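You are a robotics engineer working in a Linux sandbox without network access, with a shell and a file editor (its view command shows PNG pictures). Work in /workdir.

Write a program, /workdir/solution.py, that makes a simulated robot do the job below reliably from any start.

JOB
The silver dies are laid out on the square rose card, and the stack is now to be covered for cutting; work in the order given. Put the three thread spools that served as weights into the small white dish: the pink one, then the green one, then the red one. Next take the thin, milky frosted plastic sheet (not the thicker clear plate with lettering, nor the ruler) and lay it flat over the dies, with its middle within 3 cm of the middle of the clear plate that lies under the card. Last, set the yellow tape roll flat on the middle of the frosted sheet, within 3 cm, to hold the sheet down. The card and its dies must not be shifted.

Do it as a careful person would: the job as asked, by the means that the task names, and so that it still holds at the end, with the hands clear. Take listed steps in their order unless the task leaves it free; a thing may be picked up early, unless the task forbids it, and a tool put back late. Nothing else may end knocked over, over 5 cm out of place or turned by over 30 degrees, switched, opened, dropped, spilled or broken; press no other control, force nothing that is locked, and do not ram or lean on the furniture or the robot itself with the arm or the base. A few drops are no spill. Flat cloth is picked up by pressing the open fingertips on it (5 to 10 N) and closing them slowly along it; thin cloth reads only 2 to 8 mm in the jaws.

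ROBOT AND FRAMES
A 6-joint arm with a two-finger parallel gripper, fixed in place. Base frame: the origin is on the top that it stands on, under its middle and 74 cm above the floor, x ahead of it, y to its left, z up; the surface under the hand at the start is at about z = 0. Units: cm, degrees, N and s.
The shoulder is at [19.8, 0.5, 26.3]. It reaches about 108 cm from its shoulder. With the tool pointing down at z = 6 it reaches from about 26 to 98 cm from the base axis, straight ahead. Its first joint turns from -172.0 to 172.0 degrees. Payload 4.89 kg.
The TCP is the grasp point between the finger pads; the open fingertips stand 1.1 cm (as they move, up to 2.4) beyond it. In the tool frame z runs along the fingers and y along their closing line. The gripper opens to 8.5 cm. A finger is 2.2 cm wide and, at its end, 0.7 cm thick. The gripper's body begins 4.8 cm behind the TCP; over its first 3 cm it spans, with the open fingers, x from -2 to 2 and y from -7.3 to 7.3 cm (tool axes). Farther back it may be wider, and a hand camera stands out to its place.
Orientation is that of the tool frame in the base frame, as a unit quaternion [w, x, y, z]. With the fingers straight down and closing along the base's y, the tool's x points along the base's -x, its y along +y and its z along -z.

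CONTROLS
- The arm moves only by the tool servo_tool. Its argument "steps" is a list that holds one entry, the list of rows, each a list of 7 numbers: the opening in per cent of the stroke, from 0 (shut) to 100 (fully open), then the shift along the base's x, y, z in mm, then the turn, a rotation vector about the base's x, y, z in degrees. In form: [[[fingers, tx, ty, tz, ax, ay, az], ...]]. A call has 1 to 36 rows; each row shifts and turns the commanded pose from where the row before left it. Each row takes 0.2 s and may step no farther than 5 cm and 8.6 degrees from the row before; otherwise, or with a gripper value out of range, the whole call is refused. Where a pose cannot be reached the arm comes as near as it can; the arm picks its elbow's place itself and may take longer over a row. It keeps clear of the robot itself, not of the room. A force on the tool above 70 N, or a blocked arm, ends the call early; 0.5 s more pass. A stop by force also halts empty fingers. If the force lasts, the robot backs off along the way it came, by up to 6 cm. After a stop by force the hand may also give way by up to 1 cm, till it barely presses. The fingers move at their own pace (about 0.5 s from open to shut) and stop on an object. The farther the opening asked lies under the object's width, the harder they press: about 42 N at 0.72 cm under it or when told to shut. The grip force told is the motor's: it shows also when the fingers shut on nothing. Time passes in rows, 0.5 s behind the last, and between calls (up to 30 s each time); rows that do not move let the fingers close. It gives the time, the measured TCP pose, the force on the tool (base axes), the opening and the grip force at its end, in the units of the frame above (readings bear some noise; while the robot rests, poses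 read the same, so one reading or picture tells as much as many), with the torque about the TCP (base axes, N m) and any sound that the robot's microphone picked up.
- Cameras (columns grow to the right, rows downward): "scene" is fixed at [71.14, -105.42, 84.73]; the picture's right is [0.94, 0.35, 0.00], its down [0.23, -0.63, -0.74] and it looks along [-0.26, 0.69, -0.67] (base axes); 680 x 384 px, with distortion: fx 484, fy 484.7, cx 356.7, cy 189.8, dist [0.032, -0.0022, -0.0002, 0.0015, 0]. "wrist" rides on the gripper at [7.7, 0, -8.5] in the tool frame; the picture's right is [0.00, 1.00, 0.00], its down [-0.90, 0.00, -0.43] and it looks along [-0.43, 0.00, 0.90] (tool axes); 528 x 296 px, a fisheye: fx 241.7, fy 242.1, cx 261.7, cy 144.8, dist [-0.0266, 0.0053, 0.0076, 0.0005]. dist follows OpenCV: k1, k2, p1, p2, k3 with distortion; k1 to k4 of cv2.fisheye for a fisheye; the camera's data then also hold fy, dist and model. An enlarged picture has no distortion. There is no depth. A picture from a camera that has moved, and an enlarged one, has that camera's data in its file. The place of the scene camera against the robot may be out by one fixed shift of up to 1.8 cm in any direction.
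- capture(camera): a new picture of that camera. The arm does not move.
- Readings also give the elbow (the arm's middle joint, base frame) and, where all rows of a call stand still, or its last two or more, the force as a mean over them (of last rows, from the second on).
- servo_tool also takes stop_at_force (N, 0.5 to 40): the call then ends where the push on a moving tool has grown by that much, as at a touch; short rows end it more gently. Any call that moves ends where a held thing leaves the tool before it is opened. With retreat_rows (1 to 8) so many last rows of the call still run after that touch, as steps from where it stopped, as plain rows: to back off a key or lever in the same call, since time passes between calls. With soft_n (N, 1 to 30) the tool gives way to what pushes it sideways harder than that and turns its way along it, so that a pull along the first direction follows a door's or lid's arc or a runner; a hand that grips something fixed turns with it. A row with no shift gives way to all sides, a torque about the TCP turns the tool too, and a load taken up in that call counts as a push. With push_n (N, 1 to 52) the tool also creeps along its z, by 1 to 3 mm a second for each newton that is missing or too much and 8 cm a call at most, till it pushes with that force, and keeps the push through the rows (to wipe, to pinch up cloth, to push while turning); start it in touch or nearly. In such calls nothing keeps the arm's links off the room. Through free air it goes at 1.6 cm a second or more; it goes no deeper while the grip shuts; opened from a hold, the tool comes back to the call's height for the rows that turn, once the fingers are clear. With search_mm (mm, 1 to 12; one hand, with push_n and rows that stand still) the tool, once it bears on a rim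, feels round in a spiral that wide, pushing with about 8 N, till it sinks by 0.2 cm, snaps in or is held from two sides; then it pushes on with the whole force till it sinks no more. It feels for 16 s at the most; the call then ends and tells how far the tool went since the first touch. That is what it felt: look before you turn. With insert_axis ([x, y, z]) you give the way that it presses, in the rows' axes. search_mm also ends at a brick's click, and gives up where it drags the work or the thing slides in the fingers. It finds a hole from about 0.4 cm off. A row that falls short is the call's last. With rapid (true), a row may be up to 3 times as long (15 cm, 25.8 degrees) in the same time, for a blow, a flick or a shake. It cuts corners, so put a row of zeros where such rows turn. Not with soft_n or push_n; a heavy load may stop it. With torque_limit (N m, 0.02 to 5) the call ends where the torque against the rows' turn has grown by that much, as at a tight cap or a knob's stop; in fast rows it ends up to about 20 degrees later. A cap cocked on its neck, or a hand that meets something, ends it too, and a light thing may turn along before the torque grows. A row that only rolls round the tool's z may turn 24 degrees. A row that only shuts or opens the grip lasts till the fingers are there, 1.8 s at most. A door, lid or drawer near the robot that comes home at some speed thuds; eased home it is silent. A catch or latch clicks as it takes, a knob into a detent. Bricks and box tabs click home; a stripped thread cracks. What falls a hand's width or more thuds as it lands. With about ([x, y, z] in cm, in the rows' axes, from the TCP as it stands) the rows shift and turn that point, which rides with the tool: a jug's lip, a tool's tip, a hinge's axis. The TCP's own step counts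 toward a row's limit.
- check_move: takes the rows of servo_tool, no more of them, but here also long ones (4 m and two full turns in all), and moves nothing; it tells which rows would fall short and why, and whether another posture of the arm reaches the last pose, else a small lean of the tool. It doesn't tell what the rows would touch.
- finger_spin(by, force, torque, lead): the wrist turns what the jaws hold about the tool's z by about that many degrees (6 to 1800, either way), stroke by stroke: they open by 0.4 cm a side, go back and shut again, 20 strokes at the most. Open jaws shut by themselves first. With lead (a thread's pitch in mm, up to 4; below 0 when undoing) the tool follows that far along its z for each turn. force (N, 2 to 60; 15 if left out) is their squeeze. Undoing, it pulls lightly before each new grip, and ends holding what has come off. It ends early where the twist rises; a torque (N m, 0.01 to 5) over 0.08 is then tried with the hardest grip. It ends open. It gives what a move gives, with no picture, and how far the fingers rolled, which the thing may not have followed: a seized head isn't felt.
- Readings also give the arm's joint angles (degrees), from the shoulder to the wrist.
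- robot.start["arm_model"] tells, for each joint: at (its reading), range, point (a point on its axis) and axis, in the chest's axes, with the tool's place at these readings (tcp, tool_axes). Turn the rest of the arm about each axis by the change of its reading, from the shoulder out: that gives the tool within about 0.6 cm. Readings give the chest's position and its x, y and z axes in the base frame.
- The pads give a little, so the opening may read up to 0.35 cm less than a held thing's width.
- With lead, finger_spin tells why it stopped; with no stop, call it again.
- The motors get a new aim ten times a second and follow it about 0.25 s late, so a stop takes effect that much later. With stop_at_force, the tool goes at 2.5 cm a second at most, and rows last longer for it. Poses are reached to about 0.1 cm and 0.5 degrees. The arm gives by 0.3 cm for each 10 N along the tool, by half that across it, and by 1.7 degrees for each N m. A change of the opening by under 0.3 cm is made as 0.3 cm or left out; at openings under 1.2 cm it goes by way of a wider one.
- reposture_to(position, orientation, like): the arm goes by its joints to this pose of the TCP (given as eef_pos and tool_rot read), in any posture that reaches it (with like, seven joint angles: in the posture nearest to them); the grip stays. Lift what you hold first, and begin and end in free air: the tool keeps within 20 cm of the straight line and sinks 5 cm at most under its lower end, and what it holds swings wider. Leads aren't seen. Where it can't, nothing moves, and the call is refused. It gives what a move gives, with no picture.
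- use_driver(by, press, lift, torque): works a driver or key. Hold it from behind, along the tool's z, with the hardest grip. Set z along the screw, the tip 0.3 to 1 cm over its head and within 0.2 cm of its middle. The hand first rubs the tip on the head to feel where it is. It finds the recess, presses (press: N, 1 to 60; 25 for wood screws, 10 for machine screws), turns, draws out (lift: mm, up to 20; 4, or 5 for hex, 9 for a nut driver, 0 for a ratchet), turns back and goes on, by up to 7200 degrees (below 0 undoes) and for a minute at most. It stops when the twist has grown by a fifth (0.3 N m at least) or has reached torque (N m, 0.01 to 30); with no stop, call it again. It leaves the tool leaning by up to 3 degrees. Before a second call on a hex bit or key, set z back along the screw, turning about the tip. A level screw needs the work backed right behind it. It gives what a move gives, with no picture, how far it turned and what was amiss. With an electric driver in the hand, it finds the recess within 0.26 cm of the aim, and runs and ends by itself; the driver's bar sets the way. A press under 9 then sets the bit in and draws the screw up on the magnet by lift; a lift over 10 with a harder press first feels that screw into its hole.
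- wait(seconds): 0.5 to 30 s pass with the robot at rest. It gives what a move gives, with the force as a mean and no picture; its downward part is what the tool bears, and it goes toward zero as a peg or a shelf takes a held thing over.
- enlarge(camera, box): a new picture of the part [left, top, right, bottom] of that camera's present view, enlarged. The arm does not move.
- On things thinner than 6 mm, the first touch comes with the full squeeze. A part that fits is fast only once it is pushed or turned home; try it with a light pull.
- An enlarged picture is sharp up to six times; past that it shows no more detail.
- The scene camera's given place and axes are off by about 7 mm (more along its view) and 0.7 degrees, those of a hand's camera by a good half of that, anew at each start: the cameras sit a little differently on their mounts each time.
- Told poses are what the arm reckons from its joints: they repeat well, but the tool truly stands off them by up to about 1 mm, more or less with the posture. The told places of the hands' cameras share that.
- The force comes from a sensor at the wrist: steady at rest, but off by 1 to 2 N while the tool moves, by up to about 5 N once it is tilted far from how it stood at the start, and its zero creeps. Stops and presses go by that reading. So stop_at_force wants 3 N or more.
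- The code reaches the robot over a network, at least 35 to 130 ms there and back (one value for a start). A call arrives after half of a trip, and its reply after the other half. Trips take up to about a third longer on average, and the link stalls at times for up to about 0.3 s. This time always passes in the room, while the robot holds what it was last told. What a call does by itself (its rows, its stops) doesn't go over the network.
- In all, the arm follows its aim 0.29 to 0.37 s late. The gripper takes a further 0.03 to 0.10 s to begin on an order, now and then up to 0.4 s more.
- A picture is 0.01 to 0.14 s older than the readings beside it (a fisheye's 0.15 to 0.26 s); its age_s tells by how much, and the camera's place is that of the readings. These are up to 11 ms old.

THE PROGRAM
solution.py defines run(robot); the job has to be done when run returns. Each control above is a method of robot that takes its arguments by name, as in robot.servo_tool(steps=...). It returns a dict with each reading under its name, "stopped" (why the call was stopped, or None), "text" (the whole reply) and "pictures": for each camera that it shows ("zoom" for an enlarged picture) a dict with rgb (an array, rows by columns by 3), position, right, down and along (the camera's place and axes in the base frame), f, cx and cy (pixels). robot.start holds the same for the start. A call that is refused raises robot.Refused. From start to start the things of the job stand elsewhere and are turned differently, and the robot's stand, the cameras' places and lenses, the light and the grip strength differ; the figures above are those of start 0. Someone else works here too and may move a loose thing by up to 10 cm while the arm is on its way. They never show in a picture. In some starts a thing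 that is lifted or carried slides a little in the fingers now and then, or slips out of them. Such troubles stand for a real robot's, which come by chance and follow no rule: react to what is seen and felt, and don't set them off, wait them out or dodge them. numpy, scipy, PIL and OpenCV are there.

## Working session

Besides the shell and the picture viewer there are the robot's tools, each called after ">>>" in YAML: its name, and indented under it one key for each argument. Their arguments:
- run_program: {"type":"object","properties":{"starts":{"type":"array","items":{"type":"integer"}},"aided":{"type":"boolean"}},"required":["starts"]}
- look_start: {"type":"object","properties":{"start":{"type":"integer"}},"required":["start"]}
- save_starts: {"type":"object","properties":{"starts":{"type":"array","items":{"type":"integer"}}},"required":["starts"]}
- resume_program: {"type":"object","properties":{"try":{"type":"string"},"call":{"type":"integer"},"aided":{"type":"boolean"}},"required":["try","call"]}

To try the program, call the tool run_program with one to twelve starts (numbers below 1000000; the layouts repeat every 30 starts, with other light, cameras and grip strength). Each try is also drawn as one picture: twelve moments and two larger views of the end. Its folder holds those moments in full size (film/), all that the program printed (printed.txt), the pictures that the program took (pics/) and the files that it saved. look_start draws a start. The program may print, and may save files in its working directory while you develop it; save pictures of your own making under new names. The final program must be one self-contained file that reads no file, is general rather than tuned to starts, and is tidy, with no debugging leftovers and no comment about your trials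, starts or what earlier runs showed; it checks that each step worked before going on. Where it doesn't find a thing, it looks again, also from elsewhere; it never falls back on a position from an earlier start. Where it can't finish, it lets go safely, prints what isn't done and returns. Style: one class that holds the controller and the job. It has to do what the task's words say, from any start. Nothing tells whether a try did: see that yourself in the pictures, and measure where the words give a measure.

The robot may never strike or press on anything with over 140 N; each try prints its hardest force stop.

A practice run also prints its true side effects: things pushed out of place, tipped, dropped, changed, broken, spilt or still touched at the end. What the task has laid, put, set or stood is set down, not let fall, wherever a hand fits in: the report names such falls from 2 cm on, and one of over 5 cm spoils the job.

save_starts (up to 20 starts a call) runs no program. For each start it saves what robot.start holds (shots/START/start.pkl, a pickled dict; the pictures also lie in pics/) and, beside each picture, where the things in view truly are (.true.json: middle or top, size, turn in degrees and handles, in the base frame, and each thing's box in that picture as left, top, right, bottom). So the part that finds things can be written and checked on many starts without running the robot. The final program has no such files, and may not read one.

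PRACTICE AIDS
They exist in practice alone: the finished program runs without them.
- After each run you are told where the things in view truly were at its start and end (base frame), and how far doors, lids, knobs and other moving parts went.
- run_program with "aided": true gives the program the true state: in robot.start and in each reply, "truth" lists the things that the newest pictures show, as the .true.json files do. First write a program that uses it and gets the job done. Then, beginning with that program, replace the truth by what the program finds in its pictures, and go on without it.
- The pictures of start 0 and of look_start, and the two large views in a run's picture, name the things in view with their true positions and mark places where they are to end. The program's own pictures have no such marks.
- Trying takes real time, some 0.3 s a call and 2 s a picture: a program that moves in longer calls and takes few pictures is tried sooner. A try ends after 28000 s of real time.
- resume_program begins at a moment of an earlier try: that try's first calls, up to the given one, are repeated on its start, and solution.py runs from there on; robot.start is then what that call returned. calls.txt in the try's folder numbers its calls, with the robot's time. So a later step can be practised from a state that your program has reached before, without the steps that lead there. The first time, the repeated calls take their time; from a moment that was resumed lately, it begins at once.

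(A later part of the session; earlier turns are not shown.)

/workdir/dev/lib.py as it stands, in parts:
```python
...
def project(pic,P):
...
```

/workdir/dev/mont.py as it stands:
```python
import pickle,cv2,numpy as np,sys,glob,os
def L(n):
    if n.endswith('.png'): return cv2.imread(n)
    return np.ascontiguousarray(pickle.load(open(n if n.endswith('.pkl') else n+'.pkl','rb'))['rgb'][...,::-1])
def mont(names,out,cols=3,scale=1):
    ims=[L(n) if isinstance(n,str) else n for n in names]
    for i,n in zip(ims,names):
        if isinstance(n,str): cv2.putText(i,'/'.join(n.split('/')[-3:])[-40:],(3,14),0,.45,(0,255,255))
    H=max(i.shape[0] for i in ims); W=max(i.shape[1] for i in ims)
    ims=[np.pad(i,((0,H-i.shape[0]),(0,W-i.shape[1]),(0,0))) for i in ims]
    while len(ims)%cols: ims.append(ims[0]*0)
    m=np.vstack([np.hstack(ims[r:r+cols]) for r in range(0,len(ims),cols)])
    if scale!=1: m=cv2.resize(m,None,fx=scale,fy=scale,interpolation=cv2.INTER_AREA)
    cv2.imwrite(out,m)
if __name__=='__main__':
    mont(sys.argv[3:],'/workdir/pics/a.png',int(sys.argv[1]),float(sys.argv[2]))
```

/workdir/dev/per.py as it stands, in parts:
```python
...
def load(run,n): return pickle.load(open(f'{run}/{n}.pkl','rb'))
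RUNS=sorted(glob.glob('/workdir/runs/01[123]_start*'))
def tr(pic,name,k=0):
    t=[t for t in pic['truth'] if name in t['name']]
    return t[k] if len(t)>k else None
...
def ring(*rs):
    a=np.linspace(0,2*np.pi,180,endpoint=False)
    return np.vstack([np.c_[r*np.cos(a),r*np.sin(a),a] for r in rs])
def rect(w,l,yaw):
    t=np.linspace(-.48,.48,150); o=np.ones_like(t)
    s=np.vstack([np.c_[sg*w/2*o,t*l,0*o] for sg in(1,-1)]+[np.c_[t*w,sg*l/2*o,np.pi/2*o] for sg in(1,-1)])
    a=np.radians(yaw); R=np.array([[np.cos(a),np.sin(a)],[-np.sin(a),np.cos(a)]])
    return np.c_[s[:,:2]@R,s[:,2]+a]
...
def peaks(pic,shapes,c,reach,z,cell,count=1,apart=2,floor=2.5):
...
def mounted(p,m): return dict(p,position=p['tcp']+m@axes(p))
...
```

View /workdir/pics/a.png

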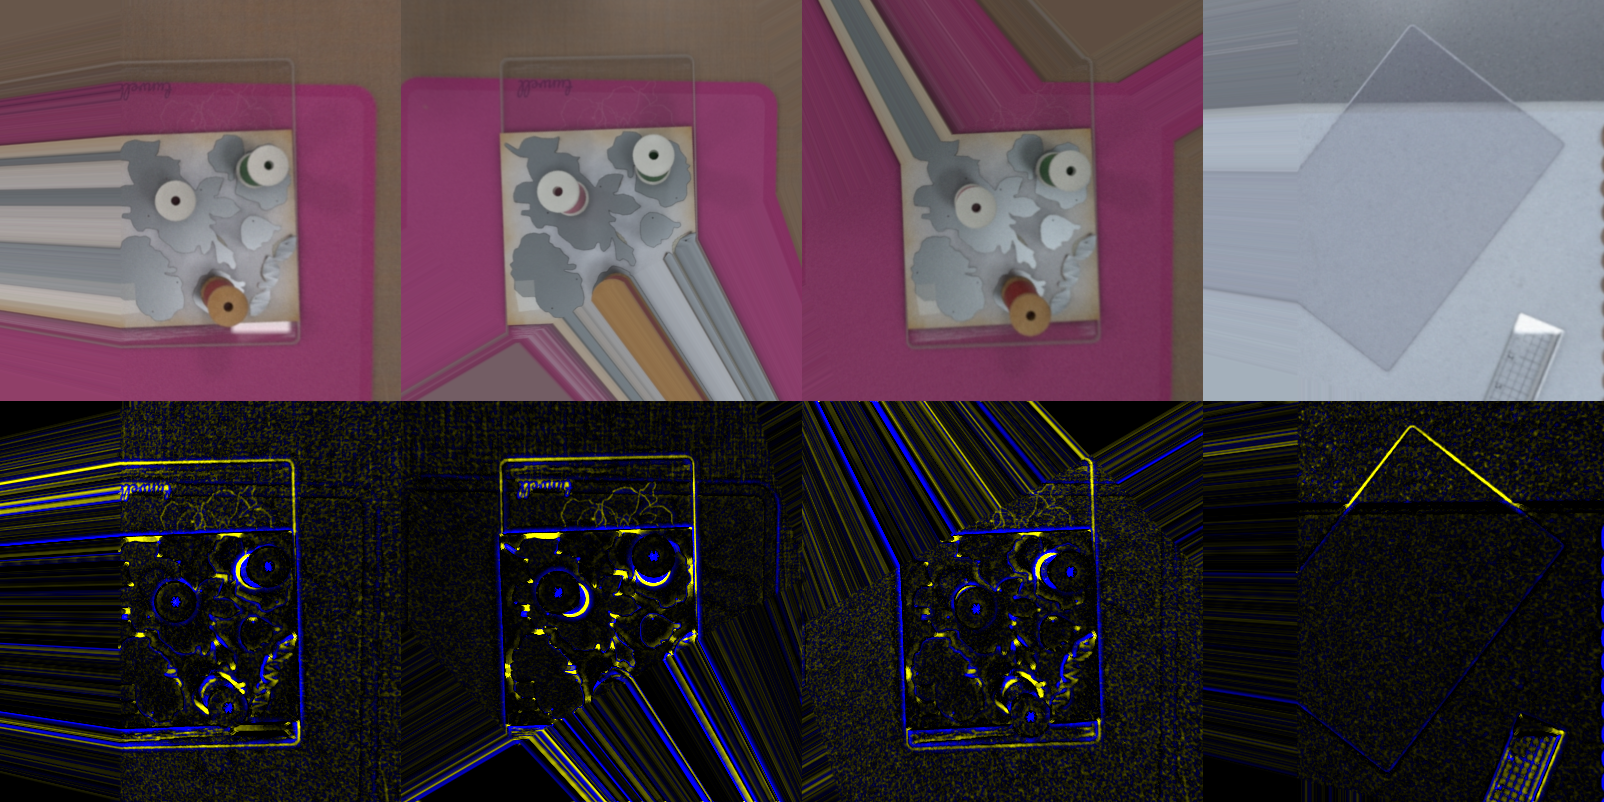

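```bash
cd /workdir/dev && python3 - <<'E'
from per import *
for run in RUNS:
    o=[]
    for k in range(3):
        p=load(run,f'dish{k}'); T=tr(p,'spool',k); o.append((np.round(p['R'].T@(np.array(T['centre'])-p['tcp']),1).tolist(),T['tilt']))
    p=load(run,'held'); T=tr(p,'shim'); p2=load(run,'laid'); T2=tr(p2,'shim')
    print(run[-8:],*o,np.round(p['R'].T@(np.array(T['centre'])-p['tcp']),1) if T else None,T2['yaw'],T2['tilt'])
E
python3 mont.py 3 .75 ../shots/{0,1,2,3,4,5,6,7,9}/pics/000_scene.png
```

```text
1_start1 ([-0.0, -0.0, 2.3], 1) ([0.0, -0.1, 2.2], 0) ([0.1, -0.1, 2.2], 1) [-10.6  -0.1   3.9] -1.0 0
_start27 ([-0.1, 0.1, 2.1], 1) ([-0.1, 0.0, 2.2], 0) ([0.1, 0.0, 2.2], 0) [-10.6   0.1   3.7] 0.0 0
1_start3 ([-0.0, -0.1, 2.2], 1) ([-0.1, 0.0, 2.3], 1) ([-0.1, 0.0, 2.2], 1) [-10.5   0.    3.8] 0.0 0
1_start4 ([-0.0, -0.1, 2.2], 1) ([-0.0, 0.0, 2.2], 0) ([-0.1, -0.1, 2.2], 1) [-10.6  -0.1   3.8] 1.0 0
_start10 ([-0.0, 0.0, 2.1], 0) ([0.0, 0.0, 2.3], 1) ([-0.0, -0.0, 2.3], 1) [-10.6   0.    3.7] -5.0 0
_start11 ([0.0, -0.1, 2.2], 1) ([-0.0, -0.1, 2.2], 0) ([-0.0, -0.0, 2.4], 0) [-10.5   0.    3.8] -1.0 0
_start12 ([0.0, 0.0, 2.1], 1) ([-0.1, 0.0, 2.2], 0) ([0.0, -0.0, 2.2], 1) [-10.4   0.    4.7] -8.0 0
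_start13 ([-0.1, -0.1, 2.2], 0) ([-0.1, -0.0, 2.2], 1) ([-0.0, -0.1, 2.2], 1) [-10.5  -0.    3.7] 0.0 0
2_start2 ([0.0, 0.1, 2.1], 0) ([-0.0, 0.0, 2.2], 1) ([0.0, -0.1, 2.2], 0) [-10.6   0.    3.7] 0.0 0
2_start5 ([-0.1, 0.0, 2.2], 1) ([-0.1, 0.0, 2.2], 1) ([-0.1, 0.0, 2.1], 1) [-10.5   0.    3.7] -2.0 0
2_start6 ([-0.0, 0.0, 2.1], 1) ([-0.1, 0.0, 2.2], 0) ([0.0, 0.0, 2.2], 0) [-10.6   0.1   3.7] -1.0 0
2_start7 ([0.0, -0.0, 2.3], 1) ([-0.0, -0.0, 2.2], 1) ([-0.1, -0.0, 2.2], 0) [-10.6  -0.    3.7] -1.0 0
2_start8 ([-0.0, 0.0, 2.2], 1) ([-0.0, 0.1, 2.2], 1) ([-0.0, -0.0, 2.2], 0) [-10.5   0.    3.6] -6.0 0
2_start9 ([0.0, 0.0, 2.2], 1) ([0.0, -0.1, 2.1], 1) ([0.0, 0.0, 2.2], 0) [-10.6  -0.    4.3] -2.0 0
_start14 ([0.0, -0.0, 2.2], 0) ([0.0, -0.1, 2.2], 1) ([0.0, -0.1, 2.3], 0) [-10.5  -0.    3.6] 1.0 0
_start15 ([0.5, -0.1, 2.1], 1) ([0.4, -0.1, 2.1], 1) ([0.5, -0.1, 2.2], 1) [-10.4  -0.1   3.7] -1.0 0
_start16 ([-0.0, -0.0, 2.2], 1) ([-0.1, -0.0, 2.2], 0) ([-0.0, 0.0, 2.3], 1) [-10.5   0.    3.7] -2.0 0
_start17 ([0.0, 0.1, 2.1], 0) ([-0.1, 0.1, 2.1], 1) ([0.1, 0.1, 2.2], 0) [-10.6   0.    3.6] -1.0 0
_start18 ([-0.0, -0.0, 2.2], 1) ([-0.1, -0.0, 2.2], 1) ([-0.0, -0.0, 2.2], 0) [-10.6   0.    3.7] -1.0 0
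_start19 ([0.1, -0.1, 2.2], 0) ([-0.0, -0.1, 2.2], 1) ([-0.0, 0.0, 2.3], 0) [-10.5   0.1   3.8] 0.0 0
_start20 ([-0.1, 0.1, 2.3], 1) ([-0.1, -0.0, 2.2], 1) ([-0.0, -0.1, 2.3], 1) [-10.5   0.1   4. ] -2.0 0
_start21 ([0.1, 0.1, 2.3], 1) ([0.1, 0.1, 2.3], 1) ([-0.1, -0.0, 2.2], 0) [-10.6   0.1   3.8] -1.0 0
_start22 ([0.0, 0.1, 2.2], 0) ([-0.1, 0.0, 2.1], 1) ([-0.1, -0.0, 2.2], 1) [-10.5   0.1   3.8] 0.0 0
_start23 ([-0.1, -0.0, 2.2], 0) ([-0.0, 0.0, 2.2], 0) ([-0.0, 0.1, 2.2], 0) [-10.5   0.    3.8] -1.0 0
_start24 ([0.0, -0.0, 2.2], 1) ([-0.1, -0.0, 2.2], 1) ([0.0, 0.0, 2.2], 0) [-10.6   0.    3.8] 0.0 0
_start25 ([0.5, 0.0, 2.1], 1) ([0.6, -0.1, 2.2], 1) ([0.6, -0.1, 2.2], 2) [-10.5   0.    3.8] 0.0 0
```

View /workdir/pics/a.png

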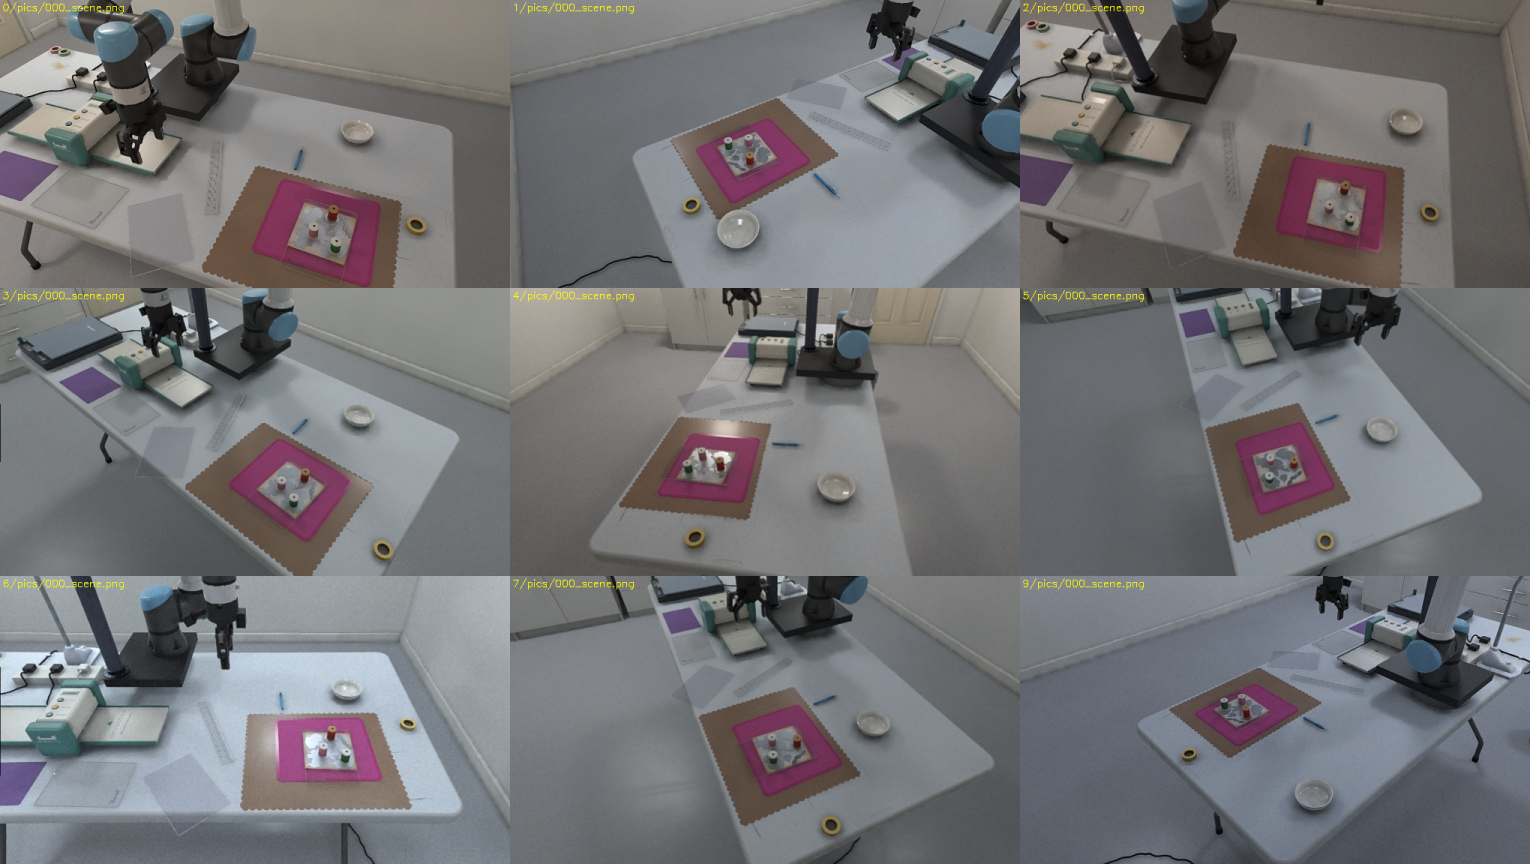

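```bash
cd /workdir/dev && cat > t_scene.py <<'E'
from per import *
import json,time
C=np.array([55,-25,0.])
ang=np.arange(0,180,3.)
for s in range(40):
    st=pickle.load(open(f'/workdir/shots/{s}/start.pkl','rb')); p=st['pictures']['scene']; p['truth']=json.load(open(f'/workdir/shots/{s}/pics/000_scene.true.json'))['things']
    o=[]
    for name,sh,z,cell in(('dish',[ring(5.6,5.35)],3.4,.25),('washi',[ring(2.45,1.57)],1.5,.2),('shim',[rect(15.5,22.9,a) for a in ang],.05,.35)):
        T=tr(p,name); q=peaks(p,sh,C,58,z,cell,4,5)
        if T is None: o.append(name+' none'); continue
        d=[np.linalg.norm(a[1][:2]-T['centre'][:2]) for a in q]; k=int(np.argmin(d))
        o.append('%s #%d d%.1f s%.2f o%.2f'%(name,k,d[k],q[k][0],q[1 if k==0 else 0][0]))
    print(s,' | '.join(o))
E
time python3 t_scene.py
```

```text
0 dish #0 d1.5 s0.78 o0.47 | washi #0 d0.9 s0.92 o0.40 | shim #2 d1.3 s0.60 o0.74
1 dish #0 d1.4 s0.93 o0.44 | washi #0 d1.8 s0.92 o0.50 | shim #2 d30.0 s0.63 o0.77
2 dish #0 d2.7 s0.81 o0.46 | washi #0 d2.4 s0.91 o0.42 | shim #2 d32.3 s0.64 o0.72
3 dish #0 d0.8 s0.81 o0.54 | washi #0 d1.1 s0.93 o0.50 | shim #3 d2.2 s0.55 o0.74
4 dish #0 d1.2 s0.81 o0.53 | washi #0 d1.2 s0.91 o0.41 | shim #2 d33.8 s0.66 o0.71
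5 dish #0 d1.8 s0.82 o0.47 | washi #0 d1.1 s0.94 o0.50 | shim #2 d2.7 s0.63 o0.71
6 dish #0 d1.2 s0.58 o0.45 | washi #0 d1.4 s0.85 o0.55 | shim #2 d37.7 s0.60 o0.67
7 dish #0 d2.9 s0.79 o0.49 | washi #0 d2.5 s0.93 o0.55 | shim #3 d3.5 s0.58 o0.70
8 dish #0 d1.7 s0.83 o0.36 | washi #0 d1.8 s0.86 o0.46 | shim #1 d31.3 s0.54 o0.56
9 dish #0 d3.8 s0.83 o0.41 | washi #0 d4.2 s0.87 o0.59 | shim #3 d38.2 s0.44 o0.55
10 dish #0 d2.3 s0.91 o0.46 | washi #0 d3.4 s0.91 o0.51 | shim #1 d4.6 s0.58 o0.64
11 dish #1 d3.8 s0.53 o0.56 | washi #0 d3.8 s0.75 o0.49 | shim #1 d32.0 s0.55 o0.62
12 dish #0 d1.6 s0.69 o0.36 | washi #0 d2.6 s0.87 o0.49 | shim #1 d34.5 s0.49 o0.52
13 dish #0 d2.2 s0.65 o0.44 | washi #0 d2.1 s0.82 o0.49 | shim #2 d30.6 s0.59 o0.67
14 dish #0 d3.1 s0.85 o0.47 | washi #0 d2.4 s0.91 o0.50 | shim #3 d4.0 s0.51 o0.71
15 dish #0 d1.0 s0.66 o0.46 | washi #0 d0.4 s0.87 o0.46 | shim #3 d32.3 s0.58 o0.69
16 dish #0 d1.3 s0.73 o0.39 | washi #0 d1.4 s0.90 o0.42 | shim #1 d32.9 s0.65 o0.73
17 dish #0 d0.3 s0.73 o0.44 | washi #0 d0.4 s0.89 o0.47 | shim #3 d0.8 s0.47 o0.67
18 dish #0 d1.2 s0.79 o0.41 | washi #0 d1.2 s0.90 o0.50 | shim #2 d33.8 s0.56 o0.68
19 dish #0 d1.4 s0.73 o0.43 | washi #0 d0.9 s0.92 o0.49 | shim #2 d37.1 s0.57 o0.69
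20 dish #0 d0.3 s0.86 o0.42 | washi #0 d0.2 s0.94 o0.81 | shim #1 d36.8 s0.66 o0.75
21 dish #0 d0.9 s0.80 o0.44 | washi #0 d0.9 s0.86 o0.55 | shim #2 d30.7 s0.55 o0.67
22 dish #0 d1.1 s0.70 o0.42 | washi #0 d0.7 s0.86 o0.67 | shim #2 d29.8 s0.63 o0.79
23 dish #0 d2.2 s0.64 o0.45 | washi #0 d1.1 s0.86 o0.46 | shim #3 d33.1 s0.57 o0.78
24 dish #1 d0.3 s0.54 o0.70 | washi #0 d3.9 s0.92 o0.44 | shim #1 d39.5 s0.66 o0.74
25 dish #0 d1.9 s0.86 o0.44 | washi #0 d2.0 s0.93 o0.56 | shim #2 d38.6 s0.58 o0.72
26 dish #1 d1.8 s0.53 o0.70 | washi #0 d2.0 s0.93 o0.49 | shim #2 d2.8 s0.58 o0.72
27 dish #0 d0.8 s0.93 o0.48 | washi #0 d1.2 s0.89 o0.48 | shim #0 d33.6 s0.67 o0.67
28 dish #0 d2.5 s0.88 o0.45 | washi #0 d2.7 s0.93 o0.51 | shim #2 d34.9 s0.64 o0.71
29 dish #0 d0.7 s0.89 o0.47 | washi #0 d0.5 s0.92 o0.52 | shim #2 d32.4 s0.60 o0.70
30 dish #0 d3.3 s0.70 o0.46 | washi #0 d2.6 s0.89 o0.49 | shim #3 d2.7 s0.46 o0.65
31 dish #0 d2.3 s0.69 o0.48 | washi #0 d1.7 s0.81 o0.63 | shim #3 d0.9 s0.61 o0.80
32 dish #0 d2.6 s0.86 o0.46 | washi #0 d2.7 s0.90 o0.51 | shim #3 d37.8 s0.51 o0.68
33 dish #3 d3.2 s0.40 o0.67 | washi #0 d7.3 s0.83 o0.65 | shim #2 d2.6 s0.64 o0.69
34 dish #0 d2.3 s0.84 o0.48 | washi #0 d1.7 s0.92 o0.52 | shim #3 d3.0 s0.55 o0.68
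35 dish #0 d0.7 s0.79 o0.46 | washi #0 d0.4 s0.89 o0.45 | shim #3 d40.0 s0.49 o0.66
36 dish #0 d1.3 s0.88 o0.50 | washi #0 d1.1 s0.93 o0.49 | shim #2 d1.3 s0.63 o0.71
37 dish #0 d1.3 s0.48 o0.42 | washi #0 d1.4 s0.83 o0.43 | shim #2 d33.3 s0.56 o0.63
38 dish #0 d1.6 s0.69 o0.41 | washi #0 d1.3 s0.89 o0.50 | shim #2 d41.1 s0.47 o0.68
39 dish #0 d1.4 s0.70 o0.57 | washi #0 d1.2 s0.89 o0.43 | shim #1 d31.5 s0.63 o0.68
real	1m12.567s
user	1m9.147s
sys	0m3.002s
```

```bash
cd /workdir/dev && python3 - <<'E'
from per import *
def wb(p):
    rgb=p['rgb'].astype(np.float32); m=rgb.min(2); w=np.median(rgb[(m>=np.percentile(m,80))],0); return dict(p,rgb=rgb*w.mean()/w)
def tint(p,P):
    uv=np.round(project(p,P)).astype(int); uv=np.clip(uv,0,527); return np.median(p['rgb'][uv[:,1],uv[:,0]],0)
C={0:[],1:[],2:[],'mat':[],'tape':[],'liner':[],'undersheet':[]}
for run in RUNS:
    m=np.load(run+'/m.npy')
    for k in range(3):
        p=wb(mounted(load(run,f'sp{k}'),m)); T=np.array(tr(p,'spool',k)['centre']); T[2]=5
        b=np.arctan2(*(p['position']-T)[1::-1])
        P=np.array([T+[1.2*np.cos(b+a),1.2*np.sin(b+a),-d] for a in(-.5,0,.5) for d in(1.8,2.3,2.8,3.3)])
        C[k].append(tint(p,P))
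    p=wb(mounted(load(run,'v0'),m)); s=np.array(tr(p,'stack')['top']); C['mat'].append(tint(p,s+np.array([[11,y,-.5] for y in range(-3,10)])));C['liner'].append(tint(p,s+np.array([[17,y,-.5] for y in range(-3,10)])))
    p=wb(mounted(load(run,'laid'),m)); C['undersheet'].append(tint(p,s+np.array([[x,-7,-.5] for x in range(0,6)])))
    p=wb(mounted(load(run,'tape0'),m)); T=np.array(tr(p,'washi')['centre']); r=ring(2.); C['tape'].append(tint(p,np.c_[r[:,:2]+T[:2],0*r[:,0]+1.5]))
for k,c in C.items():
    c=np.array(c); g=c[:,1]/c[:,0]; b=c[:,2]/c[:,0]; print(k,c.mean(0),'G/R %.2f-%.2f'%(g.min(),g.max()),'B/R %.2f-%.2f'%(b.min(),b.max()))
def line(yaw,L=36):
    t=np.linspace(-L/2,L/2,300); a=np.radians(yaw); return np.c_[-t*np.sin(a),t*np.cos(a),0*t+a]
for run in RUNS[::2]:
    p=mounted(load(run,'sheet'),np.load(run+'/m.npy')); c=np.array(tr(p,'shim')['centre']); ang=np.arange(0,180,2.)
    q=peaks(p,[line(a,30) for a in ang],c,14,0,.2,4,6); print([(round(s,2),np.round(P[:2],1).tolist(),int(ang[i])) for s,P,i in q])
E
```

```text
0 [127.94  77.14  89.99] G/R 0.58-0.62 B/R 0.69-0.73
1 [43.91 72.01 46.82] G/R 1.54-1.84 B/R 1.01-1.12
2 [104.28  39.38  38.7 ] G/R 0.31-0.41 B/R 0.30-0.42
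mat [139.16  58.18  98.25] G/R 0.40-0.43 B/R 0.68-0.72
tape [166.7  141.87  80.51] G/R 0.84-0.86 B/R 0.46-0.51
liner [115.16  93.39  77.29] G/R 0.79-0.83 B/R 0.65-0.70
undersheet [113.71  60.53  85.24] G/R 0.51-0.55 B/R 0.73-0.76
[(0.94, [39.6, -68.2], 90), (0.91, [33.6, -68.2], 90), (0.72, [27.6, -68.1], 90), (0.63, [31.9, -53.8], 38)]
[(0.95, [29.4, -68.3], 90), (0.9, [23.4, -68.4], 90), (0.71, [17.4, -68.3], 90), (0.67, [21.4, -53.4], 38)]
[(0.93, [34.6, -68.2], 90), (0.89, [28.6, -68.2], 90), (0.7, [22.7, -68.1], 90), (0.63, [27.4, -54.0], 38)]
[(0.93, [34.4, -68.5], 90), (0.89, [28.4, -68.5], 90), (0.7, [22.4, -68.4], 90), (0.63, [26.6, -53.4], 38)]
[(0.94, [34.4, -68.3], 90), (0.9, [28.4, -68.3], 90), (0.7, [22.4, -68.3], 90), (0.65, [27.8, -55.0], 38)]
[(0.96, [34.0, -68.2], 90), (0.88, [28.0, -68.3], 90), (0.68, [22.0, -68.3], 90), (0.68, [26.2, -53.2], 38)]
[(0.96, [29.6, -68.2], 90), (0.92, [23.6, -68.3], 90), (0.72, [17.6, -68.2], 90), (0.68, [22.0, -53.6], 38)]
[(0.95, [29.4, -68.4], 90), (0.89, [23.4, -68.4], 90), (0.7, [17.4, -68.4], 90), (0.65, [21.5, -53.8], 38)]
[(0.96, [34.4, -68.4], 90), (0.9, [28.4, -68.4], 90), (0.71, [22.4, -68.4], 90), (0.68, [26.6, -53.6], 38)]
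[(0.95, [34.6, -68.2], 90), (0.92, [28.6, -68.2], 90), (0.73, [22.6, -68.2], 90), (0.66, [26.9, -53.8], 38)]
[(0.94, [34.2, -68.8], 90), (0.89, [28.2, -68.7], 90), (0.69, [22.3, -68.7], 90), (0.65, [26.6, -53.7], 38)]
[(0.95, [34.6, -68.2], 90), (0.9, [28.6, -68.3], 90), (0.7, [22.6, -68.3], 90), (0.68, [26.8, -53.3], 38)]
[(0.96, [34.4, -68.4], 90), (0.89, [28.4, -68.4], 90), (0.69, [22.5, -68.3], 90), (0.67, [26.8, -53.6], 38)]
```

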